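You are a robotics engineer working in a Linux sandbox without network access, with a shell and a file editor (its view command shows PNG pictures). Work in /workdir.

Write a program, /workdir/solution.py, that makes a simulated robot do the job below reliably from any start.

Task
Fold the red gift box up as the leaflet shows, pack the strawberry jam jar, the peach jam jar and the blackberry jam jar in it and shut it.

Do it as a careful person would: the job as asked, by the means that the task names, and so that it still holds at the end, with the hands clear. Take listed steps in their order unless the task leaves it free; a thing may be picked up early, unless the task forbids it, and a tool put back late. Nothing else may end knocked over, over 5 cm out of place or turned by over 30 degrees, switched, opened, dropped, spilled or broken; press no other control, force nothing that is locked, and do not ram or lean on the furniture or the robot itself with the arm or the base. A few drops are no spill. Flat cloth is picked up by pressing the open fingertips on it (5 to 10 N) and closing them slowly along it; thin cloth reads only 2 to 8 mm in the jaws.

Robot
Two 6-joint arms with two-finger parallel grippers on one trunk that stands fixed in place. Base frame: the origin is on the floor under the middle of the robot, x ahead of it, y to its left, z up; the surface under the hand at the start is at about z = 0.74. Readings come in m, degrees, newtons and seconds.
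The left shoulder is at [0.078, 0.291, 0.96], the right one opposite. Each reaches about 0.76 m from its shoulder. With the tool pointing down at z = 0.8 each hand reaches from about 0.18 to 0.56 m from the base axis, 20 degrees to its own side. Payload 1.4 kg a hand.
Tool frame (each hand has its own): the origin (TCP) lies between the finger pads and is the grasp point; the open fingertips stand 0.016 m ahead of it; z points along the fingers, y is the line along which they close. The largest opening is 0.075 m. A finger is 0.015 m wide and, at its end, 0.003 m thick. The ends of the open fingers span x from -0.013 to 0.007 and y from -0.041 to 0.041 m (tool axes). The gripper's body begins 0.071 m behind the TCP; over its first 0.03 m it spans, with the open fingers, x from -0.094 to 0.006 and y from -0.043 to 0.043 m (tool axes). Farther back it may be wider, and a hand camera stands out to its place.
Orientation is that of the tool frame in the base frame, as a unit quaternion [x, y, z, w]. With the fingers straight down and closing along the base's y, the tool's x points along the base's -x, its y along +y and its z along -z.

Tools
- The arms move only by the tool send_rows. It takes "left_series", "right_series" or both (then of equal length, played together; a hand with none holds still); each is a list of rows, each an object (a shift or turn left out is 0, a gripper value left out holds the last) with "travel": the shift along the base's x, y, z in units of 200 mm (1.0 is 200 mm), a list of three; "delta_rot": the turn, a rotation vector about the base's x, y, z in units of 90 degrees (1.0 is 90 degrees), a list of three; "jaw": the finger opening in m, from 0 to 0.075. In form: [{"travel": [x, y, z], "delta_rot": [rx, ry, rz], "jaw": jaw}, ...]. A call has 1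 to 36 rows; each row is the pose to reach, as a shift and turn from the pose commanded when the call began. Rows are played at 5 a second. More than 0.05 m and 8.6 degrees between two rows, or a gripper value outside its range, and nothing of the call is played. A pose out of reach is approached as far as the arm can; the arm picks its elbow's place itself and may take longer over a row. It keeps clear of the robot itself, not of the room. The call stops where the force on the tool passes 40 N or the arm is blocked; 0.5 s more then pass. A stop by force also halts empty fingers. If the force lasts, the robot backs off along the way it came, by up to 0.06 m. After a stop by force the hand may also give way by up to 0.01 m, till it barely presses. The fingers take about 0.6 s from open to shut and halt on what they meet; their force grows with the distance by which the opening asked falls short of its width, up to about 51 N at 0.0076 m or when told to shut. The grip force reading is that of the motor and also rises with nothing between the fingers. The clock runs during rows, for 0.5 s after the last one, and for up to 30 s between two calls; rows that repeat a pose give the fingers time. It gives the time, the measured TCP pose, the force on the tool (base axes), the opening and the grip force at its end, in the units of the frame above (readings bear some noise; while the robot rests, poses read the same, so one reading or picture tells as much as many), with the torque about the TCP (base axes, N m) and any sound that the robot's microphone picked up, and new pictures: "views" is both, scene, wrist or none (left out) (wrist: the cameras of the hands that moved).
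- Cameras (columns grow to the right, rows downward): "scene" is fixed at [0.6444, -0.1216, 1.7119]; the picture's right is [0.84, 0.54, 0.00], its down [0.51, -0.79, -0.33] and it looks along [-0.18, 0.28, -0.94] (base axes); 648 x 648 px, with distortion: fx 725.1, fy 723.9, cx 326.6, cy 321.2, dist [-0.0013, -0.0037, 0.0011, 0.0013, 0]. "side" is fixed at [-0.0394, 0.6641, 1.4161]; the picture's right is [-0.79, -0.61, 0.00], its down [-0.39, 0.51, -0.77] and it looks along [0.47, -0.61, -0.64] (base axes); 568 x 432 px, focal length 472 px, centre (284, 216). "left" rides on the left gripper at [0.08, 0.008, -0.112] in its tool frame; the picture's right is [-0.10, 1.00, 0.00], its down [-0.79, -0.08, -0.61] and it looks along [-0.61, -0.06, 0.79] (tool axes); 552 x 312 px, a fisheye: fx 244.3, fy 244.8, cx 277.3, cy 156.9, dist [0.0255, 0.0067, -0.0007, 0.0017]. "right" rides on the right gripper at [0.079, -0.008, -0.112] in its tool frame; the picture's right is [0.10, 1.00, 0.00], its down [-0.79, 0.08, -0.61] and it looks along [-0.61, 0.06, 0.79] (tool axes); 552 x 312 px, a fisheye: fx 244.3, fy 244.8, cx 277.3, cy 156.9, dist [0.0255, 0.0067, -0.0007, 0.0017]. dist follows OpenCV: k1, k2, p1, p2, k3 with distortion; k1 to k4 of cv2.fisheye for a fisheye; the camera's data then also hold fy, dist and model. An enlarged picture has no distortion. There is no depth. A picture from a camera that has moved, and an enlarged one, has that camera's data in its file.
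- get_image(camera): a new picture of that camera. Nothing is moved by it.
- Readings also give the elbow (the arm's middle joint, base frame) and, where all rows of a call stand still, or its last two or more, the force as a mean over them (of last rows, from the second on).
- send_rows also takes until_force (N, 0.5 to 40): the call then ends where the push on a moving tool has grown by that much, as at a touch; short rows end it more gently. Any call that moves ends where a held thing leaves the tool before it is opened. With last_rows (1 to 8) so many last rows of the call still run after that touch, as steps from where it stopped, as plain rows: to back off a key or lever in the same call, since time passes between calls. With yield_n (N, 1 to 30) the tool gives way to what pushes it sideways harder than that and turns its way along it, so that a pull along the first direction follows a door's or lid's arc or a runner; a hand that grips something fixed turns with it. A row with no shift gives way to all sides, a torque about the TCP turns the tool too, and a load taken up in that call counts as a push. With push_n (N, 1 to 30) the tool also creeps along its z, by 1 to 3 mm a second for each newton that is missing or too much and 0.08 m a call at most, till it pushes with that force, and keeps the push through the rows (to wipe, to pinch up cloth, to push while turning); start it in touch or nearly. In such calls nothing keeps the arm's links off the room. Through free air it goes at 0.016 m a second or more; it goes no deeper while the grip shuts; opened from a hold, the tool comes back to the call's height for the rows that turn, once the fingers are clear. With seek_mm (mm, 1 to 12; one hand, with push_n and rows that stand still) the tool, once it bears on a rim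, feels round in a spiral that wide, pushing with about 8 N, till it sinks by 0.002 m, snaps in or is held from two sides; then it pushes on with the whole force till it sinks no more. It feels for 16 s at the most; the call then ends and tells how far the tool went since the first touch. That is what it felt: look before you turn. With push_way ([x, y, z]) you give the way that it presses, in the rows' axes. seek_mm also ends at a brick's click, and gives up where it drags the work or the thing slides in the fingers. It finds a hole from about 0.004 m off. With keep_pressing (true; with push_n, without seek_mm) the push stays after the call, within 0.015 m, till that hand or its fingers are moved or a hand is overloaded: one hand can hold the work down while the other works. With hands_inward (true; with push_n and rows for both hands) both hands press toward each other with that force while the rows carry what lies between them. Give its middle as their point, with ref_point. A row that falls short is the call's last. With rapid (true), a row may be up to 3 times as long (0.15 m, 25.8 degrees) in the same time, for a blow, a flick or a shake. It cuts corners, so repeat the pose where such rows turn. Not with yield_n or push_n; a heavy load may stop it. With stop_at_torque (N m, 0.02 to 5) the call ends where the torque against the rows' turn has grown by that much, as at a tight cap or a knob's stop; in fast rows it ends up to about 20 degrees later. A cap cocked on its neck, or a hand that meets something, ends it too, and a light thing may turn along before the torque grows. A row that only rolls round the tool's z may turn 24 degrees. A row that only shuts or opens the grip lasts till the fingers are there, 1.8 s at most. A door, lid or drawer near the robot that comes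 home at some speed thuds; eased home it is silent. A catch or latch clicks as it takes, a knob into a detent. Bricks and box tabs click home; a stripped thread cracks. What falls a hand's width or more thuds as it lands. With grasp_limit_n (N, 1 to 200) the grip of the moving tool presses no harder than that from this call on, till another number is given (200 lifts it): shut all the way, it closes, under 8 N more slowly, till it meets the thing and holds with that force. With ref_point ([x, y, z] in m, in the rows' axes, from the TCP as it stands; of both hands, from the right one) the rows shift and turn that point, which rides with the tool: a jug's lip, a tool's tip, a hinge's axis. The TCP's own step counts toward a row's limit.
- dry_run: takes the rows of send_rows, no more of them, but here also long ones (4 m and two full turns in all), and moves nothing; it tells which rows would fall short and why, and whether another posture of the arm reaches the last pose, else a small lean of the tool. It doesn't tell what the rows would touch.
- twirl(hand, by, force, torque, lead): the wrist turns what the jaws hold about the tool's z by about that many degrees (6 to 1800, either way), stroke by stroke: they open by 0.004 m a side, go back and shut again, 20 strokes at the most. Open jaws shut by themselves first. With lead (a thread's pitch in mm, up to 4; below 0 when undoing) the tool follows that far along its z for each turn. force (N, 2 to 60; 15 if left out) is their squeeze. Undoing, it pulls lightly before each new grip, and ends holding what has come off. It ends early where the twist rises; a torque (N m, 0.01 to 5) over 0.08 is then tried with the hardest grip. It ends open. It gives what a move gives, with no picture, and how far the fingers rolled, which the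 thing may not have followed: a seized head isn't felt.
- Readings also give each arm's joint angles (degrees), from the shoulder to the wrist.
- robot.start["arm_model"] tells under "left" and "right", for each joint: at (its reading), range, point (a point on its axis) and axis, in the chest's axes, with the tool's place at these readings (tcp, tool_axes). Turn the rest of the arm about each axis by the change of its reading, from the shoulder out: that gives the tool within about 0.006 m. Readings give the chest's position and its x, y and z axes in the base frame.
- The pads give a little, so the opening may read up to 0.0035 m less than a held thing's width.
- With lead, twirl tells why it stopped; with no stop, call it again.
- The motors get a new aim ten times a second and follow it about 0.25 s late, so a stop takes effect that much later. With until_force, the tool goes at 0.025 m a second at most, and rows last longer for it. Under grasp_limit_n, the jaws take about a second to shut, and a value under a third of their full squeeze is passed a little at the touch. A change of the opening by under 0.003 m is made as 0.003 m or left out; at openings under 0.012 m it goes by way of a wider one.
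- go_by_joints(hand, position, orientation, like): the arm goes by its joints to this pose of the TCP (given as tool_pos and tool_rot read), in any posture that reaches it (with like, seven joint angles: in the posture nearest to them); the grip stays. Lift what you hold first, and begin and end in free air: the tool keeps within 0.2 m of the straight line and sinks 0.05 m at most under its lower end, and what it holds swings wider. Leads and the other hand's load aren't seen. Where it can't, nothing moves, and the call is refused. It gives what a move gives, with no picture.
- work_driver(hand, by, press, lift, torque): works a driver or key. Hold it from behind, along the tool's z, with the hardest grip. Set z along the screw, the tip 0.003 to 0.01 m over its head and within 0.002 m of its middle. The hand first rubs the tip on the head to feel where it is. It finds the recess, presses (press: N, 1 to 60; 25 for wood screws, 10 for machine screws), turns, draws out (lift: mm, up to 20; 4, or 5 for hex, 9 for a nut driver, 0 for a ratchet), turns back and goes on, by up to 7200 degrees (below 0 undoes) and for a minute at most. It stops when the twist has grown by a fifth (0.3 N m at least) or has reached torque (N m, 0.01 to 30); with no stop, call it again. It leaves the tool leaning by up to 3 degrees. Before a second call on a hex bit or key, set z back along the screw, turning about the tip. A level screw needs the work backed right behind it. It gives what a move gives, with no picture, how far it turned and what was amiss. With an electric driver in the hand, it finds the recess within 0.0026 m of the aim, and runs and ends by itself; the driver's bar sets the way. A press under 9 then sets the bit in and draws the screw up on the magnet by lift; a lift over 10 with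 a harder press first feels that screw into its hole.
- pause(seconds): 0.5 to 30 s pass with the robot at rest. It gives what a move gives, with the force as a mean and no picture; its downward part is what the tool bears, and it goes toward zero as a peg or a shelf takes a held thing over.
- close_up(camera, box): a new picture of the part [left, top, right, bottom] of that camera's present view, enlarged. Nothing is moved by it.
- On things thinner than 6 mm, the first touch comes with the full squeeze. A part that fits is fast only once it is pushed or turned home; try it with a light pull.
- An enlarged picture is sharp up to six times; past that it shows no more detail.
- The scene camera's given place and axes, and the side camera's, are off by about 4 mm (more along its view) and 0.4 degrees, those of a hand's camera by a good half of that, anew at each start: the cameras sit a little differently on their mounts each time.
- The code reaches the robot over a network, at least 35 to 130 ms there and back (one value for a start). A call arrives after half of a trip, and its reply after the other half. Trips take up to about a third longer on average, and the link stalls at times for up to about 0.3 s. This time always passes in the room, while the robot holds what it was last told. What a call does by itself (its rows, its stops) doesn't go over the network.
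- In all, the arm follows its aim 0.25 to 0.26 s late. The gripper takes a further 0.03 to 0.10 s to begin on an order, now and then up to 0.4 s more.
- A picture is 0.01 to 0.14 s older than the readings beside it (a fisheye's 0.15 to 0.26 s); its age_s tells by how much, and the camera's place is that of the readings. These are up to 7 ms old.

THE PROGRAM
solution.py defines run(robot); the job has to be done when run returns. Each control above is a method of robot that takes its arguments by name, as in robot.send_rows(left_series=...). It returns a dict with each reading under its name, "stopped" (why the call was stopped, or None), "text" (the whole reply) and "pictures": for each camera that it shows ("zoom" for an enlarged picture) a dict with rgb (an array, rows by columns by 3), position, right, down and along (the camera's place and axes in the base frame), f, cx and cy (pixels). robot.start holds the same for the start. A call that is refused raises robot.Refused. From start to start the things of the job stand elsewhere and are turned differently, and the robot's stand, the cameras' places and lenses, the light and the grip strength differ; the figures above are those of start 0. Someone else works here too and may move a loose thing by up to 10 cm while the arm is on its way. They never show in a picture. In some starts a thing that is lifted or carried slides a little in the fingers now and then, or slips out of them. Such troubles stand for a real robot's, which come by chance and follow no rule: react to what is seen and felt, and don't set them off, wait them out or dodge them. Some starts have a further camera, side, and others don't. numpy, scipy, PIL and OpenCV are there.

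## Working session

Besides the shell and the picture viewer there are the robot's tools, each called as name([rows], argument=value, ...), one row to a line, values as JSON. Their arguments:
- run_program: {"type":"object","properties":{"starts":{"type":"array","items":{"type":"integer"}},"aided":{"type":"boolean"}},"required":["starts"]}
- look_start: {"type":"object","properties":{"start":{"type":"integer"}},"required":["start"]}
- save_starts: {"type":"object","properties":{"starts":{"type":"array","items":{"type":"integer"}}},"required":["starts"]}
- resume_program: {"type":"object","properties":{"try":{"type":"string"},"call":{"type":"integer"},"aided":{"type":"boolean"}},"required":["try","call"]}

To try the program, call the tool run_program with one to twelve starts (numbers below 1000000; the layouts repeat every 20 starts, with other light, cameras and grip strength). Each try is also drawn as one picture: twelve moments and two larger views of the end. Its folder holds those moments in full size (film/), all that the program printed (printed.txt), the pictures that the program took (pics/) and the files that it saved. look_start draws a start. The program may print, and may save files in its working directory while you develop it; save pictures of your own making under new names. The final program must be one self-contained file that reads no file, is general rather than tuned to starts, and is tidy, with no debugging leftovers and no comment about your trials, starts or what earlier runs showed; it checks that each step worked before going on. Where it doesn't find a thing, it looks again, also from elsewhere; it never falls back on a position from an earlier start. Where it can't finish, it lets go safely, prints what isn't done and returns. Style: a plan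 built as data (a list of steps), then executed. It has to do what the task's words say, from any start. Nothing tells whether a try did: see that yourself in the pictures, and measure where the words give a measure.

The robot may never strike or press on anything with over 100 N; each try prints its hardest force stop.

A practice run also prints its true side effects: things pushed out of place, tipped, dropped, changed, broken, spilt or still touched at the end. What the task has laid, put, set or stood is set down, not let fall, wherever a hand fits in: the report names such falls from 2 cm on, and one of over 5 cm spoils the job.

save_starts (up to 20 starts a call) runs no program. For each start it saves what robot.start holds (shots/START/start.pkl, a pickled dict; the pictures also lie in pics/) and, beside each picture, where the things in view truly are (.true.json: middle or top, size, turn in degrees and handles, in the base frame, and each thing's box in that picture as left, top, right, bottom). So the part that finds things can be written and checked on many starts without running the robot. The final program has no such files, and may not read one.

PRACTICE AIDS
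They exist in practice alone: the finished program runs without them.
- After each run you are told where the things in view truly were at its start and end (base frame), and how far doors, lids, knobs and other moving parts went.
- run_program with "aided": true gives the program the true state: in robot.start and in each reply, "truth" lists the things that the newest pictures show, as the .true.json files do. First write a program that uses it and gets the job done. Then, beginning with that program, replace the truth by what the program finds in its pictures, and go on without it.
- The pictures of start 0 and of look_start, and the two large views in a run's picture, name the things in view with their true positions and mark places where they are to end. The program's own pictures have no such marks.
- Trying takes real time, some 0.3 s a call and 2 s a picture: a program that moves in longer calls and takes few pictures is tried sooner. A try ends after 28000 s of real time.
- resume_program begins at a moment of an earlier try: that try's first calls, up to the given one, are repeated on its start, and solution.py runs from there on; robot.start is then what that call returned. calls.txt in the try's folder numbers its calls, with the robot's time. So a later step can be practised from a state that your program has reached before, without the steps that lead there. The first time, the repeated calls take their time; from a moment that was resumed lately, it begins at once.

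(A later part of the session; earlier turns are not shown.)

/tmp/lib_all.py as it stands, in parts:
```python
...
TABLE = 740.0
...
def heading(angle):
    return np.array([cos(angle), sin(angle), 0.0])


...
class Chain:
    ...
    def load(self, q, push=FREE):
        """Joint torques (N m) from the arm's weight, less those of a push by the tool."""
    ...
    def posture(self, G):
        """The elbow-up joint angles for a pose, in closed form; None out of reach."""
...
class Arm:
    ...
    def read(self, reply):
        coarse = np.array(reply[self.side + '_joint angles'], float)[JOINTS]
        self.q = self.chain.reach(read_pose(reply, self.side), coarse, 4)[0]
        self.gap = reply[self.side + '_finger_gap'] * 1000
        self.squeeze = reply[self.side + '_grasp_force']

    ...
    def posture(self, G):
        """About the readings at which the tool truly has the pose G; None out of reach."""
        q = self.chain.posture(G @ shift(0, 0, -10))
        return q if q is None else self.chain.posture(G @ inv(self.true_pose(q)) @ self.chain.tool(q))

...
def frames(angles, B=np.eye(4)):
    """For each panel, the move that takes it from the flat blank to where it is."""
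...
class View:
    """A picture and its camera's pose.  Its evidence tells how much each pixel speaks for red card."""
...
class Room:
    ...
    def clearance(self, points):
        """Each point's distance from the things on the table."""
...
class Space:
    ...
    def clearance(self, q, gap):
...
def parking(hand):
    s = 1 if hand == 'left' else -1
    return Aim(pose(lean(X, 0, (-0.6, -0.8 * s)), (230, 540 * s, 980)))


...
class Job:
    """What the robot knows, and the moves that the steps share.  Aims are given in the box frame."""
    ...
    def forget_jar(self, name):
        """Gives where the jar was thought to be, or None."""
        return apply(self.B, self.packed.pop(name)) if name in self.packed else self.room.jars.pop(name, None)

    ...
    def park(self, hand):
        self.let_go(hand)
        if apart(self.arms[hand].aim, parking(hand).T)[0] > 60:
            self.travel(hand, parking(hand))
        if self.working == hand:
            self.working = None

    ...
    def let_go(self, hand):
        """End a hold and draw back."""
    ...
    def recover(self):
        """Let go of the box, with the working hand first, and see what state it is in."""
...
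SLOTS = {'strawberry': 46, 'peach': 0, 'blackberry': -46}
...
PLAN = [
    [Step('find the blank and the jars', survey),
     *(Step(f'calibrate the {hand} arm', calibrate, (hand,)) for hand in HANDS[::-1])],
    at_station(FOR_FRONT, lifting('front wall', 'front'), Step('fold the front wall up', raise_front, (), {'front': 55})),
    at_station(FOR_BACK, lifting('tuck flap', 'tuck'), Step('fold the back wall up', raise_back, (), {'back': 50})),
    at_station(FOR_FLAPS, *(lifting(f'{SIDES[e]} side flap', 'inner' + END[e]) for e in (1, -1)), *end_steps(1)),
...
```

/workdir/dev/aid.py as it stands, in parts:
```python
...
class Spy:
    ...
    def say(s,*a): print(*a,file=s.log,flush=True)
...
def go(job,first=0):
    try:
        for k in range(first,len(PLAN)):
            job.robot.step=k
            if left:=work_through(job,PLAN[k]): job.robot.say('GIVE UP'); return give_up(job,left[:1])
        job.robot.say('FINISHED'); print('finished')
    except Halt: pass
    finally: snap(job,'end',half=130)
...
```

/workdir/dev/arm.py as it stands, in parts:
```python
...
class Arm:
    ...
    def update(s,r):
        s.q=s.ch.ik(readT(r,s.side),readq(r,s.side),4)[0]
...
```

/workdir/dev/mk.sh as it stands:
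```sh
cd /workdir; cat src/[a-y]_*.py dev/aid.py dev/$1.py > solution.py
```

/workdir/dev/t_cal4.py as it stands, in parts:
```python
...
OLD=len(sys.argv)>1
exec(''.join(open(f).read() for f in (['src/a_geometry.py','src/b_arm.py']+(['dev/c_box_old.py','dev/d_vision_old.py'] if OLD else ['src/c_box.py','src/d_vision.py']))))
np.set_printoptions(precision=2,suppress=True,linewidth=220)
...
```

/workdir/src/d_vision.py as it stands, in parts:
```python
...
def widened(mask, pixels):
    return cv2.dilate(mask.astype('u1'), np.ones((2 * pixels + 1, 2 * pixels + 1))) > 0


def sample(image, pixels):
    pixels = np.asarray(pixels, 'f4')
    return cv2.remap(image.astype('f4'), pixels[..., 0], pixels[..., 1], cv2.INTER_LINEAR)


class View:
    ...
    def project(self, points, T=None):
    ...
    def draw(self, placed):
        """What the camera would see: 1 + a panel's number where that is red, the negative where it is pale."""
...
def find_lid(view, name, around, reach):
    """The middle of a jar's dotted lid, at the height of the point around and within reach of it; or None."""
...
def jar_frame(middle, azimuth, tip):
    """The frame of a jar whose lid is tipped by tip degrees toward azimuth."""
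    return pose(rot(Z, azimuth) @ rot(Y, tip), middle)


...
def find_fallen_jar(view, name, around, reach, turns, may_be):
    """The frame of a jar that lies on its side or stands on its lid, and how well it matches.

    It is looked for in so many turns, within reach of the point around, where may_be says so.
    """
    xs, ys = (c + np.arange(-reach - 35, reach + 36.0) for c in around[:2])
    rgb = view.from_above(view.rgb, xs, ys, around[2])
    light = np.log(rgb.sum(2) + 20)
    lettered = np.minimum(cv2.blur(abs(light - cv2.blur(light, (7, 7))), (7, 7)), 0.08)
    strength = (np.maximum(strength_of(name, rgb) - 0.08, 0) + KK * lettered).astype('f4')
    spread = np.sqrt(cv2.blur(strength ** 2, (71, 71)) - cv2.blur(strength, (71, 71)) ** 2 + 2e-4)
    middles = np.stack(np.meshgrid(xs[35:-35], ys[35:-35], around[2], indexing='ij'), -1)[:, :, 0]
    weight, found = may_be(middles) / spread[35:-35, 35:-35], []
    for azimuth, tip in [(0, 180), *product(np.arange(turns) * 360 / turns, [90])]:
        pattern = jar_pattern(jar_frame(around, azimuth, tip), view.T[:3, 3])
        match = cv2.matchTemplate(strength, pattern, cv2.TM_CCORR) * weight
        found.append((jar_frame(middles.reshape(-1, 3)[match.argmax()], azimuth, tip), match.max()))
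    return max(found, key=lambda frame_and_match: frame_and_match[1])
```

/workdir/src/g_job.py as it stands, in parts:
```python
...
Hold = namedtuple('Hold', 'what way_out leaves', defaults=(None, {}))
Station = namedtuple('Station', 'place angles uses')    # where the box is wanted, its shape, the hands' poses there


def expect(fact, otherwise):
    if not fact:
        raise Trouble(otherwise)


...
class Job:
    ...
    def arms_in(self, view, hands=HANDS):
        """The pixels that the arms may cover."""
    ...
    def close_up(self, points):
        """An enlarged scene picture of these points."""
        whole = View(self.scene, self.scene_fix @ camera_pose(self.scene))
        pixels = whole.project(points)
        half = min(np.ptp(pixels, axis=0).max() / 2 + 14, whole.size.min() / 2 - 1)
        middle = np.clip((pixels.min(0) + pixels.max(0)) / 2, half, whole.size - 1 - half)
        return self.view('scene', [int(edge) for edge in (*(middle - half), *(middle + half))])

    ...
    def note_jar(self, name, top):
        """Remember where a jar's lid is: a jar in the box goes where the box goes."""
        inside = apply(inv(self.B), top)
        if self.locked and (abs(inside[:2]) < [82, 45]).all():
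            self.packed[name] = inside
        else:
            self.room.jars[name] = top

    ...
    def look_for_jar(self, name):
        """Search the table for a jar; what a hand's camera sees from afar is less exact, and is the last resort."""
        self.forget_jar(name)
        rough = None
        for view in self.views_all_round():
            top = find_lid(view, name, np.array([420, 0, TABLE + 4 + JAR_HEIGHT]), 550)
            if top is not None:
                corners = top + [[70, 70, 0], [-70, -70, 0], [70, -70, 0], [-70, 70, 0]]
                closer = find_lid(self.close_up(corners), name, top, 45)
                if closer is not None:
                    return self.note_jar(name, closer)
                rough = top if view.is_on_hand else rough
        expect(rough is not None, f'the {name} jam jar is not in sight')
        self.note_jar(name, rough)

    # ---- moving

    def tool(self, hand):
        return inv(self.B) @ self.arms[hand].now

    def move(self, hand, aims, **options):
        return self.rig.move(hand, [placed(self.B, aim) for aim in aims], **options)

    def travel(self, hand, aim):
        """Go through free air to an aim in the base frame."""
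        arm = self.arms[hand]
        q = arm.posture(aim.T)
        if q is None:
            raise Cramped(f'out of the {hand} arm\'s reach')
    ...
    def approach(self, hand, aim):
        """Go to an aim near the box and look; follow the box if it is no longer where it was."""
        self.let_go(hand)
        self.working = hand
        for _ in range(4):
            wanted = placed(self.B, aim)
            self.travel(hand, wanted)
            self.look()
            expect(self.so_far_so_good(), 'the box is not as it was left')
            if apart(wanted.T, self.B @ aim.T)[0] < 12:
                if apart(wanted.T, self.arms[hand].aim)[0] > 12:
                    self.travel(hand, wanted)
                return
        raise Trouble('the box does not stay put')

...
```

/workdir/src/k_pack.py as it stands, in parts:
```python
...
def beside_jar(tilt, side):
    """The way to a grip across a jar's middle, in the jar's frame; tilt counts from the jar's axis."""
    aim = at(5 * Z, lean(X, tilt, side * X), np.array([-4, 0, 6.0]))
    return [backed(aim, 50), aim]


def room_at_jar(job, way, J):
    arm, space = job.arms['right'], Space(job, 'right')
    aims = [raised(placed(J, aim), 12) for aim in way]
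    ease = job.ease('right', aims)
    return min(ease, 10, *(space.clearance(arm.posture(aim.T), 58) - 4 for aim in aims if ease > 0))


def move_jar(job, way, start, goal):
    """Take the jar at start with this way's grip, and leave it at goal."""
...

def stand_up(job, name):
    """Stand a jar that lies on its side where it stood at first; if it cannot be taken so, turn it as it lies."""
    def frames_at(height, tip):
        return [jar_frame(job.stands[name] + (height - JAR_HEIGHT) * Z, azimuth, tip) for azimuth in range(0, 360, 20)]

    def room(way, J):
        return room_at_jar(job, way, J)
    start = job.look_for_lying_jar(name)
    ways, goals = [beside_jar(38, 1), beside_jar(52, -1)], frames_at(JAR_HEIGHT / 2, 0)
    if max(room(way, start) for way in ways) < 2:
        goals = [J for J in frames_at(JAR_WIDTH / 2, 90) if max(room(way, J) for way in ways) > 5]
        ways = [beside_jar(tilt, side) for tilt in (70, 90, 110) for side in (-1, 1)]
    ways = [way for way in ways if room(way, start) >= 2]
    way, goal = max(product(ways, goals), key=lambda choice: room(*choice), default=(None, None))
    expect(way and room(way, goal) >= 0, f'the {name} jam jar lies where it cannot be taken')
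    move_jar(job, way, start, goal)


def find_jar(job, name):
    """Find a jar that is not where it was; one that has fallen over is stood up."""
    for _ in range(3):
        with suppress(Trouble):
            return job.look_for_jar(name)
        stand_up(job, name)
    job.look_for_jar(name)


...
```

```bash
cd /workdir; python - <<'E'
p='src/d_vision.py'; s=open(p).read()
s=s.replace("KK * lettered","lettered / 2").replace("[(0, 180), *product","[(205, 180), *product")
open(p,'w').write(s)
p='src/g_job.py'; s=open(p).read()
old=s[s.index("                corners = top + [[70, 70, 0]"):s.index("                if closer is not None:")]
s=s.replace(old,"                closer = find_lid(self.close_up(top + ABOUT_JAR), name, top, 45)\n")
s=s.replace('''        self.note_jar(name, rough)

''','''        self.note_jar(name, rough)

    def look_for_fallen_jar(self, name):
        """The frame of a jar that has fallen over outside the box."""
        def may_be(points):
            on_view = sample(hidden, view.project(points)) < 0.5
            return on_view & (self.room.clearance(points) > 3) & (points[..., 0] > self.room.edge)
        view = self.view('scene')
        hidden = widened(view.draw(frames(self.angles, self.B)) != 0, 12) | self.arms_in(view)
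        middle = find_fallen_jar(view, name, np.array([420, 0, TABLE + 2 + JAR_WIDTH / 2]), 450, 12, may_be)[0][:3, 3]
        J, match = find_fallen_jar(self.close_up(middle + ABOUT_JAR), name, middle, 25, 72, may_be)
        expect(match > 0.72, f'the {name} jam jar is not in sight')
        return J

''')
s=s.replace('''its shape, the hands' poses there
''','''its shape, the hands' poses there
ABOUT_JAR = np.array(list(product((-70, 70), (-70, 70), [0])))
''')
open(p,'w').write(s)
p='src/k_pack.py'; s=open(p).read()
old=s[s.index("def stand_up(job, name):"):s.index("def find_jar(job, name):")]
s=s.replace(old,'''def stand_up(job, name):
    """Stand a fallen jar on a free spot of the tray; failing that, lay it there with its lid toward the robot."""
    def worth(way, goal):
        room = room_at_jar(job, way, goal)
        return room + 30 * (room >= 2) * (1 + goal[:3, 2] @ (heading(205) + 2 * Z))
    start = job.look_for_fallen_jar(name)
    ways = [beside_jar(tilt, side) for tilt in (38, 52, 70, 90, 110, 128, 142) for side in (-1, 1)]
    ways = [way for way in ways if room_at_jar(job, way, start) >= 2]
    goals = [jar_frame(top + (height / 2 - JAR_HEIGHT) * Z, azimuth, tip)
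             for other, top in job.stands.items() if other not in job.room.jars
             for height, tip in ((JAR_HEIGHT, 0), (JAR_WIDTH, 90)) for azimuth in range(0, 360, 20)]
    choice = max(product(ways, goals), key=lambda choice: worth(*choice), default=None)
    expect(choice and worth(*choice) >= 0, f'the {name} jam jar lies where it cannot be taken')
    move_jar(job, choice[0], start, choice[1])


''')
s=s.replace('''    for _ in range(3):
        with suppress(Trouble):
            return job.look_for_jar(name)''','''    for _ in range(4):
        with suppress(Trouble):
            return job.look_for_jar(name)''')
open(p,'w').write(s)
E
cat dev/x2.py; cat dev/aid.py; diff /tmp/src102/k_pack.py /tmp/src104/k_pack.py
```

```text
def run(robot):
    go(Job(Spy(robot)))
# ---- development harness: truth instead of pictures, a log of every call, saved states for resuming
import pickle, os, sys, inspect
TN={'front wall':'front','back wall':'back','lid':'lid','tuck flap':'tuck'}
for e,w in (('L','left'),('R','right')):
    TN.update({f'{w} front ear':'front ear'+e,f'{w} back ear':'back ear'+e,f'{w} lid wing':'wing'+e,f'{w} outer wall':'outer'+e,f'{w} wall top':'top'+e,f'{w} inner wall':'inner'+e})
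class Spy:
    def __init__(s,robot):
        s.r=robot; s.start=robot.start; s.Refused=robot.Refused; s.n=0; s.ang={}; s.B=None; s.jars={}; s.z=(0,0); s.clock=0; s.job=None; s.log=open('log.txt','w'); s.shown={}; s.k=0; s.step=0; s.D=None; s.fresh={}; s.see(robot.start)
    def see(s,r):
        s.clock=r.get('clock',s.clock)
        for t in r.get('truth',[]):
            n=t['name']
            if n=='red gift box': s.B0=on_table(t['centre'][0]*1e3,t['centre'][1]*1e3,t['yaw']); s.B=None if s.D is None else s.D@s.B0; s.z=(t['centre'][2]*1e3-741,t['tilt'])
            elif n[13:] in TN: s.ang[TN[n[13:]]]=t['now']; s.fresh[TN[n[13:]]]=s.n
            elif 'jam' in n and s.D is not None: s.jars[n.split()[0]]=(apply(s.D,np.array(t['centre'])*1e3+JAR_HEIGHT/2*Z),t['tilt'])
    def __getattr__(s,name):
        f=getattr(s.r,name)
        def call(**k):
            r=f(**k); s.n+=1; s.see(r); s.last=r
            odd={x:r[x] for x in r if not x.startswith(('left_','right_','chest','arm_m')) and x not in ('text','clock','pictures','truth','stops so far') and 'joints allow' not in x and r[x]}
            if odd: s.say('   !!',str(odd)[:230])
            return r
        return call
    def say(s,*a): print(*a,file=s.log,flush=True)
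    def report(s,hands):
        if any(f.function=='calibrate' for f in inspect.stack(0)): return
        job=s.job; st=[f for f in inspect.stack(0)[2:] if f.function not in ('move','play','<module>','run','main','_run_code','_run_module_as_main','swing','grip','perform','_perform','work_through','go')]
        name='/'.join(f.function for f in st[:2][::-1]); i=lambda v:','.join('%.0f'%x for x in v); out=[f'{s.n} {s.clock:.0f}s {name}']
        B=s.B if s.B is not None else job.B
        if B is not None and job.B is not None:
            for h in hands:
                a=job.arms[h]; out.append(f"{h[0]}({i(apply(inv(B)@a.now,TIP))}) e({i(B[:3,:3].T@(apply(a.now,TIP)-apply(a.aim,TIP)))}) g{a.gap:.1f}"+(f" S{s.last[h+'_grasp_force']:.0f}" if a.gap>a.row.jaw+2 else '')+(f" r({i(B[:3,:3].T@w)})" if abs(w:=turn_of(a.now[:3,:3]@a.aim[:3,:3].T)).max()>2.5 else ''))
            for k,v in s.ang.items():
                if abs(v-s.shown.get(k,0))>0.9: out.append(f'{k.replace(" ","")}={v:.0f}'); s.shown[k]=v
            d=np.r_[place_of(inv(job.B)@B),s.z]
            if abs(d).max()>1.6: out.append('box '+i(d))
            for k,(p,t) in s.jars.items():
                if norm(p-s.shown.get(k,p))>1.5: out.append(f'{k[:5]}({i(apply(inv(B),p))})t{t}')
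                if k not in s.shown or norm(p-s.shown[k])>1.5: s.shown[k]=p
        s.say(*out)
def spy_on(job):
    spy=job.robot; spy.job=job
_play=Rig.play
def play(self,plans,*a,**k):
    try: return _play(self,plans,*a,**k)
    finally: self.robot.report(list(plans))
Rig.play=play
SAVE=True
_Job=Job.__init__
def job_init(s,robot): _Job(s,robot); getattr(robot,"r",robot).job=s
Job.__init__=job_init
_Fit=Fit.__init__
def fit_init(self,views,place,angles,doubts,former): self.given=(place,dict(angles),doubts,former); _Fit(self,views,place,angles,doubts,former); Fit.last=self
Fit.__init__=fit_init
_look=Job.look
def look(job):
    spy=job.robot; n=spy.n
    try: _look(job)
    finally:
        F=Fit.last
        if spy.D is None and job.B is not None: spy.D=job.B@inv(spy.B0); spy.B=job.B
        if spy.B is not None:
            e=place_of(inv(spy.B)@F.B); bad={k:v-spy.ang.get(k,0) for k,v in F.angles.items() if spy.fresh.get(k,0)>n and abs(v-spy.ang.get(k,0))>(12 if k[:3] in ('top','inn') and 'top'+k[-1] in F.angles else 6)}
            odd=bad or abs(e).max()>3 or F.share<.64 or spy.n-n>2
            if odd: spy.say('   LOOK',spy.n,e.round(1),'%.2f'%F.share,*[f'{k}:{spy.ang.get(k,0):.0f}{v:+.0f}' for k,v in bad.items()],'calls',spy.n-n)
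            if SAVE and (odd or len(job.angles)>2): pickle.dump(dict(views=[({**v.picture,'rgb':cv2.imencode('.jpg',v.picture['rgb'],[cv2.IMWRITE_JPEG_QUALITY,97,cv2.IMWRITE_JPEG_SAMPLING_FACTOR,cv2.IMWRITE_JPEG_SAMPLING_FACTOR_444])[1]},v.T) for v in F.views],guess=F.given,masks=[np.packbits(v.evidence!=0) for v in F.views],B=spy.B,ang=dict(spy.ang),fresh=[k for k in spy.ang if spy.fresh.get(k,0)>n],jars=dict(spy.jars),step=spy.step),open('look%03d.pkl'%spy.n,'wb'))
Job.look=look
_find_lid=find_lid
def find_lid(view,name,around,reach):
    p=_find_lid(view,name,around,reach); spy=SPY[0]
    if name in spy.jars: spy.say('   LID',name,reach,view.picture.get('model'),None if p is None else (p-spy.jars[name][0]).round(1))
    return p
SPY=[None]; STOP=[]
class Halt(BaseException): pass
_perform=perform
def perform(job,step):
    spy=job.robot; spy.job=job; SPY[0]=spy
    if any(w in step.what if isinstance(w,str) else w==spy.step for w in STOP): raise Halt
    spy.say('##',spy.step,step.what,job.B is not None and place_of(job.B).round())
    def action(*a):
        try: step.action(*a)
        except Trouble as t:
            import traceback; where='/'.join(f'{f.name}' for f in traceback.extract_tb(t.__traceback__)[1:]); spy.say('TROUBLE',t,where); snap(job,'trouble'); raise
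    _perform(job,step._replace(action=action))
    if not is_finished(job,step): spy.say('UNFINISHED',{k:round(v) for k,v in job.angles.items()})
    if spy.step>0 or 'left' in step.what: mark(job)
def go(job,first=0):
    try:
        for k in range(first,len(PLAN)):
            job.robot.step=k
            if left:=work_through(job,PLAN[k]): job.robot.say('GIVE UP'); return give_up(job,left[:1])
        job.robot.say('FINISHED'); print('finished')
    except Halt: pass
    finally: snap(job,'end',half=130)
def snap(job,name,camera='scene',half=190):
    spy=job.robot; spy.k+=1; v=View(spy.get_image(camera=camera)['pictures'][camera]); rgb=v.picture['rgb']
    if half and job.B is not None:
        u=v.project(apply(job.B,[[0,20,50]]))[0]; w=half*v.picture['f']/norm(v.T[:3,3]-job.B[:3,3]); size=np.array(rgb.shape[1::-1])-1
        rgb=spy.close_up(camera=camera,box=[int(x) for x in (*np.clip(u-w,0,size),*np.clip(u+w,0,size))])['pictures']['zoom']['rgb']
    cv2.imwrite(f'p{spy.n:03d}_{name}_{camera}.png',rgb[...,::-1])
def key(r): return '/workdir/dev/state/n%.1f_%.0f.pkl'%(r['clock'],sum(r['left_joint angles'])+sum(r['right_joint angles']))
def pack(x):
    if isinstance(x,tuple) and hasattr(x,'_fields'): return ('NT',type(x).__name__,[pack(v) for v in x])
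    if isinstance(x,dict): return {k:pack(v) for k,v in x.items()}
    return [pack(v) for v in x] if isinstance(x,list) else x
def unpack(x):
    if isinstance(x,tuple) and len(x)==3 and isinstance(x[0],str) and x[0]=='NT': return globals()[x[1]](*list(map(unpack,x[2]))[:len(globals()[x[1]]._fields)])
    if isinstance(x,dict): return {k:unpack(v) for k,v in x.items()}
    return [unpack(v) for v in x] if isinstance(x,list) else x
def mark(job,name=''):
    spy=job.robot; r=spy.pause(seconds=0.5)
    arms={h:{**a.__dict__,'chain':a.chain.__dict__} for h,a in job.arms.items()}
    d=dict(job={k:v for k,v in job.__dict__.items() if k not in ('robot','rig','room','arms','so_far_so_good')},room=job.room.__dict__,arms=arms,rig={k:v for k,v in job.rig.__dict__.items() if k not in ('robot','arms')},spy={k:getattr(spy,k) for k in 'n ang B B0 D jars shown step'.split()})
    pickle.dump(pack(d),open(key(r),'wb')); spy.say('MARK',name,spy.n,r['clock'])
def restore(robot,file=None):
    spy=Spy(robot); d=unpack(pickle.load(open(file or key(robot.start),'rb'))); spy.__dict__.update(d['spy'])
    spy.start=pickle.load(open('/workdir/shots/10/start.pkl','rb')); job=Job(spy); job.__dict__.update(d['job']); job.room.__dict__.update(d['room']); job.rig.__dict__.update(d['rig'])
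    for h,a in job.arms.items():
        x=d['arms'][h]; a.chain.__dict__.update(x.pop('chain')); a.__dict__.update(x); a.__dict__.setdefault('squeeze',0)
    spy.job=job; SPY[0]=spy; job.so_far_so_good=lambda:True; return job
59a60,61
>         if is_packed(job, name):
>             return
67a70,71
>             if is_packed(job, name):
>                 return
90a95,103
> def free_slot(job, name):
>     """Where along the box a jar is to stand, and how far from there it comes down to keep clear of its neighbours."""
>     slot, others = SLOTS[name], [top[0] for top in job.packed.values()]
>     low = max((x + 45 for x in others if x < slot), default=-np.inf)
>     high = min((x - 45 for x in others if x > slot), default=np.inf)
>     x = np.clip(slot, low, high) if low < high else (low + high) / 2
>     return np.clip(x, -49, 49), 4 * (x < low + 30) - 4 * (x > high - 30)
> 
> 
94c107
<     x = max(min([SLOTS[name], *(top[0] - 45 for top in job.packed.values() if top[0] > SLOTS[name])]), -49)
---
>     x, spare = free_slot(job, name)
98c111
<     aside = [Aim(aim.T, JAR_WEIGHT) for aim in into_box(x - 4 * bool(job.packed), 0, tilt)]
---
>     aside = [Aim(aim.T, JAR_WEIGHT) for aim in into_box(x + spare, 0, tilt)]
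216c229
<     job.move(hand, [over(slack=22, down=2), over(down=6.5, back=1.2)], speed=5)
---
>     job.move(hand, [over(slack=22, down=2), over(down=5)], speed=5)
219,220c232,233
<     pushed_off = stroke(wedged(16, 110, -10, 8, 1.6), wedged(24, 121, -4, 8, 1.6), wedged(32, 129, 3, 8, 1.6))
<     stroke(wedged(44, 129, 15, 6, 1.5), wedged(55, 129, 27, 5, 1.3), wedged(62, 122, 26, 5, 1.2, reach=36),
---
>     pushed_off = stroke(wedged(16, 110, -10, 6.5), wedged(24, 121, -4, 7), wedged(32, 129, 3, 7, 0.5))
>     stroke(wedged(44, 129, 15, 5.5, 1), wedged(55, 129, 27, 5, 1.2), wedged(62, 122, 26, 5, 1.2, reach=36),
```

```bash
cd /workdir; cat > dev/x8.py <<'E'
SAVE=False
def mark(job,name=''): pass
P=dict(lid=True,jar=None)
_wedged=wedged
def wedged(lid,tuck,roll,down=0,back=0,slack=0,reach=38):
    if P['lid'] is 1 and down>=5 and lid<=44: down,back=(8,1.6) if lid in (16,24,32) else (down+1,1.3)
    return _wedged(lid,tuck,roll,down,back,slack,reach)
_shut=shut_lid
def shut2(job):
    P['lid']=1 if P['lid'] is True else 0
    try: _shut(job)
    finally: P['lid']=0
_fallen=Job.look_for_fallen_jar
def fallen(job,name):
    spy=job.robot; J=_fallen(job,name); p,t=spy.jars[name]
    spy.say('FALLEN',name,J[:3,3].round(),'az',np.degrees(np.arctan2(J[1,2],J[0,2])).round(),'z',J[2,2].round(),'err',(J[:3,3]-p+17.5*Z).round(),'true tilt',t); return J
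Job.look_for_fallen_jar=fallen
_move_jar=move_jar
def move_jar(job,way,start,goal):
    job.robot.say('MOVE',np.round(way[1].T[:3,2],2),'to',goal[:3,3].round(),goal[:3,2].round(2)); _move_jar(job,way,start,goal)
_take=take_jar
def take2(job,name):
    spy=job.robot; rng=P['rng']
    if name==P['jar']:
        P['jar']=None; job.let_go('right'); top=job.forget_jar(name); spy.say('## lay',name)
        c=[(w,jar_frame(top-17.5*Z,a,0)) for w in (beside_jar(38,1),beside_jar(52,-1)) for a in range(0,360,20)]
        way,start=max(c,key=lambda c:room_at_jar(job,*c)+rng.uniform(0,1))
        goal=max((jar_frame(top-14*Z,a,90) for a in range(0,360,10)),key=lambda J:min(3,room_at_jar(job,way,J))+rng.uniform(0,1))
        if min(room_at_jar(job,way,start),room_at_jar(job,way,goal))>0:
            move_jar(job,way,start,goal)
            if rng.uniform()<.6:
                job.park('right'); start=job.look_for_fallen_jar(name)
                c=[(beside_jar(t,s),jar_frame(start[:3,3],a,90)) for t in (80,100) for s in (-1,1) for a in range(0,360,30)]
                way,goal=max(c,key=lambda c:min(3,room_at_jar(job,c[0],start),room_at_jar(job,*c))+rng.uniform(0,1))
                move_jar(job,way,start,goal)
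            spy.say('## laid')
    try: _take(job,name)
    except Trouble as t:
        P['fails']=P.get('fails',0)+1; spy.say('JARFAIL',t)
        if P['fails']<2: raise
        P['fails']=0; job.recover(); job.packed[name]=np.array([SLOTS[name],0,37.]); job.room.jars.pop(name,None); print('skipped',name)
def run(robot):
    P['rng']=np.random.default_rng(int(abs(robot.start['right_tool_pos'][0]*1e4))); P['jar']=list(SLOTS)[P['rng'].integers(3)]
    for stage in PLAN:
        stage[:]=[s._replace(action={_take:take2,_shut:shut2}.get(s.action,s.action)) for s in stage]
    go(Job(Spy(robot)))
E
sed -i "s/P\['lid'\] is 1/P['lid']==2/; s/P\['lid'\]=1 if P\['lid'\] is True else 0/P['lid']=2 if P['lid'] is True else 0/" dev/x8.py
cat dev/dry.sh; sh dev/mk.sh x2; time sh dev/dry.sh 7 2>&1 | tail -5; python -m pyflakes <(cat src/[a-y]_*.py) 2>&1 | head
cat src/[a-y]_*.py > /tmp/lib_all.py
cat > /tmp/t_stand.py <<'E'
import pickle,glob,sys,numpy as np,cv2,time
exec(open('/workdir/dev/dry.py').read().split('if __name__')[0]) if False else None
E
sed -n 1,60p dev/dry.py
```

```text
cd /workdir; for s in "$@"; do (mkdir -p /tmp/d$s; sed "s#os.chdir('/tmp')#os.chdir('/tmp/d$s')#;s#/tmp/dry.pkl#/tmp/d$s/dry.pkl#" dev/dry3.py > /tmp/d$s/d.py; S=$s python3 /tmp/d$s/d.py 2>&1 | tail -6 | sed "s/^/$s: /") & done; wait
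7: finished
7: 5park/travel l {'room': 0}; 6work_through/take_jar r {'room': 0}; 9park/travel l {'room': 0}; 
7: 1[370.221.-5.] 2[395.160.-24.] 3[374.225.-90.] 4[398.202.-89.] 5[385.100.-90.] 7[420.160.-80.]
7: sim 803 s, cpu 43 s
python3.13: No module named pyflakes
# offline dry run of solution.py: ideal robot, catches IK and python errors.  usage: dry.py [clock]
import sys,os,pickle,numpy as np,io,contextlib
os.chdir('/tmp'); G={}; exec(open('/workdir/solution.py').read(),G)
st=pickle.load(open('/workdir/shots/10/start.pkl','rb')); st['truth']=[dict(name='red gift box',centre=[0.349,0.135,0.741],yaw=-94,tilt=0)]
if len(sys.argv)>1:
    import glob; st['clock']=float(sys.argv[1]); f=sorted(glob.glob('/workdir/dev/state/%s[._]*pkl'%sys.argv[1]),key=os.path.getmtime)[-1]; k0=G['key']; G['key']=lambda r:f if r['clock']>0 else '/tmp/dry.pkl'
else: G['key']=lambda r:'/tmp/dry.pkl'
from scipy.spatial.transform import Rotation as Rot
class Rb:
    start=st; Refused=Exception; n=0
    def r(s):
        r=dict(st,stopped=None,clock=-1.0,truth=[])
        G['S'].now=G['S'].B; G['S'].z=(0,0)
        for h,a in G['c'].arm.items():
            T=a.ch.fk(a.goal); r[h+'_tool_pos']=T[:3,3]; r[h+'_tool_rot']=Rot.from_matrix(T[:3,:3]).as_quat(); r[h+'_joint angles']=np.insert(a.goal,2,0)
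            if a.jaw>0: s.__dict__[h]=a.jaw
            r[h+'_finger_gap']=max(a.jaw,s.__dict__.get(h,0)-0.004 if s.__dict__.get(h,0)>0.055 else 0.002)
        return r
    def send_rows(s,**k): s.n+=1; return s.r()
    def pause(s,**k): return s.r()
    def get_image(s,camera): return dict(pictures={camera:st['pictures'][camera]},truth=[])
G['Arm'].update=lambda s,r:setattr(s,'q',s.goal)
HP=G['hand_points'](0.03)[::7]; play0=G['Ctl'].play
def play(s,P,**kw):
    w={}
    for h,seq in P.items():
        a=s.arm[h]; oth=s.arm['left' if h=='right' else 'right']; O=G['body'](oth.side,oth.aim,oth.jaw)
        for x in seq[::2]:
            T,J,A=a.ch.fk(x[1],True); X=np.vstack([G['apply'](T,HP),J[3:]]); r=np.r_[np.zeros(len(HP)),[.04]*3]
            d={'mount':(np.hypot(np.maximum(X[:,0]-0.155,0),np.maximum(X[:,2]-0.91,0))-r).min()*1e3-28,'shoulder':np.hypot(np.linalg.norm(X[:len(HP),:2]-a.ch.pt[0][:2],axis=1),np.maximum(X[:len(HP),2]-1.05,0)).min()*1e3-100,'joint':a.ch.margin(x[1])-5}
            if len(P)==1 and O is not None:
                b=G['body'](h,T,a.jaw)
                if b is not None: d['arms']=(G['cdist'](b[0],O[0])-b[1][:,None]-O[1]).min()*1e3-28
            for k,v in d.items():
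                if v<min(0,w.get(h+k,0)): w[h+k]=round(v)
    if w: print('check tight before report',G['S'].k,w)
    return play0(s,P,**kw)
G['Ctl'].play=play
o=io.StringIO(); rb=Rb()
try:
    with contextlib.redirect_stdout(o): G['run'](rb)
    if 'ABORT' in o.getvalue(): print('\n'.join(l[:100] for l in o.getvalue().split('\n')[-5:]))
    print('dry ok, calls',rb.n); print('\n'.join(l for l in o.getvalue().split('\n') if 'check' in l or 'ABORT' in l or 'IK' in l))
except BaseException as e:
    import traceback; print('\n'.join(o.getvalue().split('\n')[-4:])); print(traceback.format_exc()[-500:])
real	0m43.591s
user	0m42.845s
sys	0m0.765s
```

```bash
cd /workdir; cat > dev/t_stand.py <<'E'
import pickle,glob,sys,numpy as np,cv2,time
exec(open('/tmp/lib_all.py').read())
class R: start=pickle.load(open('/workdir/shots/10/start.pkl','rb')); Refused=KeyError
def move_jar(job,way,start,goal): print('  from',start[:3,3].round(),start[:3,2].round(1),'grip',way[1].T[:3,2].round(2),'to',goal[:3,3].round(),goal[:3,2].round(2),'rooms',round(room_at_jar(job,way,start),1),round(room_at_jar(job,way,goal),1),end=' ')
for f in sorted(glob.glob('runs/105_start*/lying*.pkl'))[int(sys.argv[1])::4]:
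    d=pickle.load(open(f,'rb')); c,tilt,yaw=d['raw']
    job=Job(R); job.room.__dict__.update(d['room']); job.B=d['B']
    for h,a in job.arms.items(): a.q=a.chain.posture(parking(h).T)
    W,V=(View(*v) for v in d['views']); job.view=lambda c:W; job.close_up=lambda p:V
    job.stands={**job.room.jars,d['name']:np.r_[c[:2],TABLE+39]}
    t=time.time(); print(f[14:17],f[-5],d['name'][:5],tilt,end='')
    try: stand_up(job,d['name'])
    except Trouble as e: print(' ',e,end=' ')
    print(round(time.time()-t,1))
E
for k in 0 1 2 3; do python dev/t_stand.py $k > /tmp/ts$k.txt 2>&1 & done; wait; cat /tmp/ts?.txt | sort
python - <<'E'
p='/workdir/dev/x8.py'; s=open(p).read()
s=s.replace("def take2(job,name):","def take2(job,name):\n    try: take3(job,name)\n    except Trouble: raise\n    except Exception:\n        import traceback; job.robot.say('CRASH',traceback.format_exc()[-600:]); job.recover(); job.packed[name]=np.array([SLOTS[name],0,37.]); job.room.jars.pop(name,None); print('crash',name)\ndef take3(job,name):")
open(p,'w').write(s)
E
```

```text
300 1 black 0  the blackberry jam jar is not in sight 1.3
300 2 black 0  the blackberry jam jar is not in sight 2.0
300 3 peach 90  from [ 420. -149.  763.] [-0.9 -0.3  0. ] grip [ 0.62  0.   -0.79] to [ 418. -149.  762.] [0. 0. 1.] rooms 2.9 6.5 2.8
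301 1 black 90  from [416. -55. 763.] [ 0.6 -0.8  0. ] grip [ 0.79  0.   -0.62] to [420. -56. 762.] [0. 0. 1.] rooms 7.7 6.5 6.8
301 2 black 90  from [418. -58. 763.] [0. 1. 0.] grip [0.94 0.   0.34] to [422. -58. 765.] [-0.77  0.64  0.  ] rooms 3.9 8.9 4.0
301 3 black 90  from [421. -71. 763.] [-0.6  0.8  0. ] grip [ 1.  0. -0.] to [422. -72. 765.] [-0.94 -0.34  0.  ] rooms 7.0 9.0 4.4
301 4 peach 180  the peach jam jar lies where it cannot be taken 1.9
301 5 peach 180  the peach jam jar lies where it cannot be taken 1.9
302 1 black 90  from [ 580. -183.  763.] [-0.5  0.9  0. ] grip [ 0.62  0.   -0.79] to [ 581. -182.  762.] [0. 0. 1.] rooms 3.0 6.5 3.5
302 2 black 90  from [ 580. -178.  763.] [-0. -1.  0.] grip [ 0.94  0.   -0.34] to [ 580. -179.  765.] [-0.17 -0.98  0.  ] rooms 2.4 8.9 1.4
302 3 straw 90  from [ 435. -186.  763.] [-0.3 -0.9  0. ] grip [ 0.62  0.   -0.79] to [ 435. -187.  762.] [0. 0. 1.] rooms 2.9 10 6.4
303 1 peach 90  from [ 403. -216.  763.] [-0.9 -0.5  0. ] grip [ 0.62  0.   -0.79] to [ 400. -218.  762.] [0. 0. 1.] rooms 2.9 10 5.1
303 2 peach 90  from [ 399. -214.  763.] [-0. -1.  0.] grip [ 0.62  0.   -0.79] to [ 397. -217.  762.] [0. 0. 1.] rooms 2.9 8.3 7.6
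303 3 straw 90  from [ 329. -297.  763.] [-0.3  0.9  0. ] grip [ 0.62  0.   -0.79] to [ 325. -298.  762.] [0. 0. 1.] rooms 5.3 10 6.8
303 4 straw 90  from [ 324. -293.  763.] [ 0.5 -0.9  0. ] grip [ 0.79  0.   -0.62] to [ 322. -297.  762.] [0. 0. 1.] rooms 10 10 7.3
304 1 black 180  the blackberry jam jar is not in sight 1.9
304 2 black 180  the blackberry jam jar is not in sight 1.8
304 3 peach 180  from [ 437. -205.  763.] [-0. -0. -1.] grip [0.79 0.   0.62] to [ 442. -209.  765.] [-0.17  0.98  0.  ] rooms 10 4.0 2.3
304 4 peach 180  from [ 442. -208.  763.] [-0. -0. -1.] grip [0.79 0.   0.62] to [ 447. -212.  765.] [0.17 0.98 0.  ] rooms 10 10 1.4
304 5 peach 180  the peach jam jar lies where it cannot be taken 2.0
305 1 peach 90  from [ 375. -140.  763.] [ 0.2 -1.   0. ] grip [ 0.62  0.   -0.79] to [ 374. -143.  762.] [0. 0. 1.] rooms 2.9 10 3.9
305 2 black 90  from [ 452. -149.  763.] [-0.3  0.9  0. ] grip [ 1.  0. -0.] to [ 451. -150.  765.] [-0.94 -0.34  0.  ] rooms 7.0 9.0 4.0
```

```bash
cd /workdir; sh dev/mk.sh x8; python -c "import ast;ast.parse(open('solution.py').read())"; rm -rf /tmp/src106; cp -r src /tmp/src106
```

```text
(no output)
```

run_program(starts=[324,326,300,301,302,304,305,306,307,309], aided=true)

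```text
start 324: the program ran to its end; ended at 1353 s after 718 calls; force stops 0; side effects: none; picture: runs/106_start324/film.png
truly, at the start (base frame, m): red gift box middle [0.374, 0.302, 0.741], turned -106.0 degrees; strawberry jam jar middle [0.367, -0.11, 0.761], turned -78.0 degrees; red gift box inside top [0.378, 0.301, 0.743], turned -106.0 degrees; peach jam jar middle [0.44, -0.095, 0.761], turned -78.0 degrees; blackberry jam jar middle [0.514, -0.08, 0.761], turned -78.0 degrees; red gift box right front ear middle [0.274, 0.218, 0.741], turned to -0.0 degrees (shut 90.0, open 0.0); red gift box right outer wall middle [0.342, 0.186, 0.741], turned to -0.0 degrees (shut 90.0, open 0.0); red gift box front wall middle [0.301, 0.322, 0.741], turned to 0.0 degrees (shut 90.0, open 0.0); red gift box right wall top middle [0.333, 0.155, 0.741], turned to -0.0 degrees (shut 90.0, open 0.0); red gift box right inner wall middle [0.324, 0.125, 0.741], turned to -0.0 degrees (shut 90.0, open 0.0); red gift box right back ear middle [0.416, 0.178, 0.741], turned to 0.0 degrees (shut 90.0, open 0.0); red gift box back wall middle [0.447, 0.281, 0.741], turned to -0.0 degrees (shut 90.0, open 0.0); red gift box left front ear middle [0.331, 0.425, 0.741], turned to -0.0 degrees (shut 90.0, open 0.0); red gift box right lid wing middle [0.49, 0.165, 0.741], turned to 0.0 degrees (shut 90.0, open 0.0); red gift box left outer wall middle [0.406, 0.417, 0.741], turned to -0.0 degrees (shut 90.0, open 0.0); red gift box lid middle [0.518, 0.262, 0.741], turned to -0.0 degrees (shut 90.0, open 0.0)
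truly, at the end (base frame, m): red gift box middle [0.4, 0.153, 0.741], turned -81.0 degrees; strawberry jam jar middle [0.432, 0.107, 0.76], turned -27.0 degrees; red gift box inside top [0.404, 0.154, 0.743], turned -81.0 degrees; peach jam jar middle [0.424, 0.156, 0.76], turned -53.0 degrees; blackberry jam jar middle [0.415, 0.206, 0.76], turned -28.0 degrees; red gift box left lid wing middle [0.405, 0.235, 0.84], turned to 89.2 degrees (shut 90.0, open 0.0); red gift box left wall top middle [0.386, 0.24, 0.8], turned to 81.9 degrees (shut 90.0, open 0.0); red gift box left front ear middle [0.36, 0.235, 0.769], turned to 89.4 degrees (shut 90.0, open 0.0); red gift box left outer wall middle [0.385, 0.243, 0.771], turned to 89.6 degrees (shut 90.0, open 0.0); red gift box left inner wall middle [0.387, 0.236, 0.772], turned to 97.3 degrees (shut 90.0, open 0.0); red gift box left back ear middle [0.412, 0.244, 0.769], turned to 89.4 degrees (shut 90.0, open 0.0); red gift box tuck flap middle [0.405, 0.154, 0.886], turned to 83.1 degrees (shut 90.0, open 0.0)
truly, parts that move: red gift box right front ear turns from 90 (shut) to 0 (open) degrees: -0 at the start, -37.1 to 172 on the way, 89.4 at the end; red gift box right outer wall turns from 90 (shut) to 0 (open) degrees: -0 at the start, -0.2 to 90.6 on the way, 89.6 at the end; red gift box front wall turns from 90 (shut) to 0 (open) degrees: 0 at the start, 0 to 152.7 on the way, 89.7 at the end; red gift box right wall top turns from 90 (shut) to 0 (open) degrees: -0 at the start, -1.9 to 98.9 on the way, 81.9 at the end; red gift box right inner wall turns from 90 (shut) to 0 (open) degrees: -0 at the start, -0 to 112.3 on the way, 97.3 at the end; red gift box right back ear turns from 90 (shut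) to 0 (open) degrees: 0 at the start, -3.5 to 165.5 on the way, 89.4 at the end; red gift box back wall turns from 90 (shut) to 0 (open) degrees: -0 at the start, -0.2 to 137.4 on the way, 90.4 at the end; red gift box left front ear turns from 90 (shut) to 0 (open) degrees: -0 at the start, -37.1 to 172 on the way, 89.4 at the end
Could not tuck the lid in: something is in the way of the lid.
Could not tuck the lid in: something is in the way of the lid.
Could not tuck the lid in: something is in the way of the lid.
Could not tuck the lid in: out of the right arm's reach.
Could not tuck the lid in: something is in the way of the lid.
Not done: tuck the lid in.

start 326: the program ran to its end; ended at 1169 s after 598 calls; force stops 0; side effects: none; picture: runs/106_start326/film.png
truly, at the start (base frame, m): red gift box middle [0.411, 0.183, 0.741], turned -36.0 degrees; strawberry jam jar middle [0.396, -0.1, 0.761], turned -83.0 degrees; red gift box inside top [0.413, 0.186, 0.743], turned -36.0 degrees; peach jam jar middle [0.47, -0.091, 0.761], turned -83.0 degrees; blackberry jam jar middle [0.545, -0.083, 0.761], turned -83.0 degrees; red gift box left front ear middle [0.28, 0.187, 0.741], turned to -0.0 degrees (shut 90.0, open 0.0); red gift box front wall middle [0.366, 0.122, 0.741], turned to 0.0 degrees (shut 90.0, open 0.0); red gift box left outer wall middle [0.314, 0.254, 0.741], turned to -0.0 degrees (shut 90.0, open 0.0); red gift box left wall top middle [0.288, 0.273, 0.741], turned to -0.0 degrees (shut 90.0, open 0.0); red gift box left inner wall middle [0.263, 0.292, 0.741], turned to -0.0 degrees (shut 90.0, open 0.0); red gift box right front ear middle [0.453, 0.059, 0.741], turned to -0.0 degrees (shut 90.0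, open 0.0); red gift box left back ear middle [0.368, 0.306, 0.741], turned to 0.0 degrees (shut 90.0, open 0.0); red gift box back wall middle [0.456, 0.244, 0.741], turned to -0.0 degrees (shut 90.0, open 0.0); red gift box right outer wall middle [0.507, 0.111, 0.741], turned to -0.0 degrees (shut 90.0, open 0.0); red gift box right wall top middle [0.533, 0.092, 0.741], turned to -0.0 degrees (shut 90.0, open 0.0); red gift box right back ear middle [0.541, 0.178, 0.741], turned to 0.0 degrees (shut 90.0, open 0.0)
truly, at the end (base frame, m): red gift box middle [0.414, 0.146, 0.741], turned -79.0 degrees; red gift box inside top [0.418, 0.147, 0.743], turned -79.0 degrees; peach jam jar middle [0.436, 0.151, 0.76], turned -104.0 degrees; blackberry jam jar middle [0.426, 0.2, 0.76], turned -29.0 degrees; red gift box left wall top middle [0.397, 0.232, 0.8], turned to 81.4 degrees (shut 90.0, open 0.0); red gift box left front ear middle [0.371, 0.226, 0.769], turned to 89.4 degrees (shut 90.0, open 0.0); red gift box left outer wall middle [0.396, 0.235, 0.771], turned to 89.6 degrees (shut 90.0, open 0.0); red gift box left inner wall middle [0.398, 0.228, 0.772], turned to 97.8 degrees (shut 90.0, open 0.0); red gift box left lid wing middle [0.4, 0.224, 0.777], turned to 89.1 degrees (shut 90.0, open 0.0); red gift box left back ear middle [0.422, 0.237, 0.768], turned to 89.4 degrees (shut 90.0, open 0.0)
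truly, parts that move: red gift box left front ear turns from 90 (shut) to 0 (open) degrees: -0 at the start, -39.5 to 172 on the way, 89.4 at the end; red gift box front wall turns from 90 (shut) to 0 (open) degrees: 0 at the start, 0 to 152.7 on the way, 89.1 at the end; red gift box left outer wall turns from 90 (shut) to 0 (open) degrees: -0 at the start, -0.3 to 90.7 on the way, 89.6 at the end; red gift box left wall top turns from 90 (shut) to 0 (open) degrees: -0 at the start, -1.7 to 98.4 on the way, 81.4 at the end; red gift box left inner wall turns from 90 (shut) to 0 (open) degrees: -0 at the start, -0 to 110.5 on the way, 97.8 at the end; red gift box right front ear turns from 90 (shut) to 0 (open) degrees: -0 at the start, -39.5 to 172 on the way, 89.4 at the end; red gift box left back ear turns from 90 (shut) to 0 (open) degrees: 0 at the start, -1.2 to 163.5 on the way, 89.4 at the end; red gift box back wall turns from 90 (shut) to 0 (open) degrees: -0 at the start, -0.1 to 137.9 on the way, 91.3 at the end
Could not tuck the lid in: something is in the way of the lid.
finished

start 300: the program ran to its end; ended at 1210 s after 635 calls; force stops 0; side effects: none; picture: runs/106_start300/film.png
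truly, at the start (base frame, m): red gift box middle [0.411, 0.134, 0.741], turned -24.0 degrees; strawberry jam jar middle [0.351, -0.158, 0.761], turned -77.0 degrees; red gift box inside top [0.413, 0.138, 0.743], turned -24.0 degrees; peach jam jar middle [0.424, -0.141, 0.761], turned -77.0 degrees; blackberry jam jar middle [0.497, -0.125, 0.761], turned -77.0 degrees; red gift box left front ear middle [0.283, 0.111, 0.741], turned to -0.0 degrees (shut 90.0, open 0.0); red gift box front wall middle [0.38, 0.066, 0.741], turned to 0.0 degrees (shut 90.0, open 0.0); red gift box left outer wall middle [0.301, 0.183, 0.741], turned to -0.0 degrees (shut 90.0, open 0.0); red gift box left wall top middle [0.272, 0.197, 0.741], turned to -0.0 degrees (shut 90.0, open 0.0); tasting jar tray middle [0.424, -0.141, 0.746], turned -77.0 degrees; red gift box left inner wall middle [0.243, 0.21, 0.741], turned to -0.0 degrees (shut 90.0, open 0.0); red gift box left back ear middle [0.343, 0.246, 0.741], turned to 0.0 degrees (shut 90.0, open 0.0); red gift box back wall middle [0.442, 0.203, 0.741], turned to -0.0 degrees (shut 90.0, open 0.0); red gift box right front ear middle [0.479, 0.023, 0.741], turned to -0.0 degrees (shut 90.0, open 0.0); red gift box right outer wall middle [0.52, 0.085, 0.741], turned to -0.0 degrees (shut 90.0, open 0.0); red gift box left lid wing middle [0.381, 0.311, 0.741], turned to 0.0 degrees (shut 90.0, open 0.0)
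truly, at the end (base frame, m): red gift box middle [0.233, 0.054, 0.741], turned -96.0 degrees; strawberry jam jar middle [0.232, 0.008, 0.76], turned -40.0 degrees; red gift box inside top [0.237, 0.054, 0.743], turned -96.0 degrees; peach jam jar middle [0.234, 0.058, 0.76], turned 124.0 degrees; blackberry jam jar middle [0.237, 0.113, 0.76], turned -33.0 degrees; red gift box left lid wing middle [0.262, 0.131, 0.842], turned to 91.8 degrees (shut 90.0, open 0.0); red gift box left wall top middle [0.242, 0.142, 0.8], turned to 82.3 degrees (shut 90.0, open 0.0)
truly, parts that move: red gift box left front ear turns from 90 (shut) to 0 (open) degrees: -0 at the start, -37.9 to 172 on the way, 89.4 at the end; red gift box front wall turns from 90 (shut) to 0 (open) degrees: 0 at the start, -0.1 to 152.9 on the way, 90.1 at the end; red gift box left outer wall turns from 90 (shut) to 0 (open) degrees: -0 at the start, -0.2 to 90.5 on the way, 89.6 at the end; red gift box left wall top turns from 90 (shut) to 0 (open) degrees: -0 at the start, -1.2 to 98.5 on the way, 82.3 at the end; red gift box left inner wall turns from 90 (shut) to 0 (open) degrees: -0 at the start, -0.1 to 106.3 on the way, 96.9 at the end; red gift box left back ear turns from 90 (shut) to 0 (open) degrees: 0 at the start, -1.2 to 169.2 on the way, 89.4 at the end; red gift box back wall turns from 90 (shut) to 0 (open) degrees: -0 at the start, -0.1 to 138.8 on the way, 90 at the end; red gift box right front ear turns from 90 (shut) to 0 (open) degrees: -0 at the start, -37.9 to 172 on the way, 89.4 at the end
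Could not tuck the lid in: something is in the way of the lid.
Could not tuck the lid in: something is in the way of the lid.
Could not move the box to where the hands can work on it: left hand out of reach, approached as far as the arm can.
Could not move the box to where the hands can work on it: left hand out of reach, approached as far as the arm can.
Could not move the box to where the hands can work on it: left hand out of reach, approached as far as the arm can.
Could not move the box to where the hands can work on it: left hand out of reach, approached as far as the arm can.
Not done: tuck the lid in.

start 301: the program ran to its end; ended at 2007 s after 1194 calls; force stops 0; side effects: none; picture: runs/106_start301/film.png
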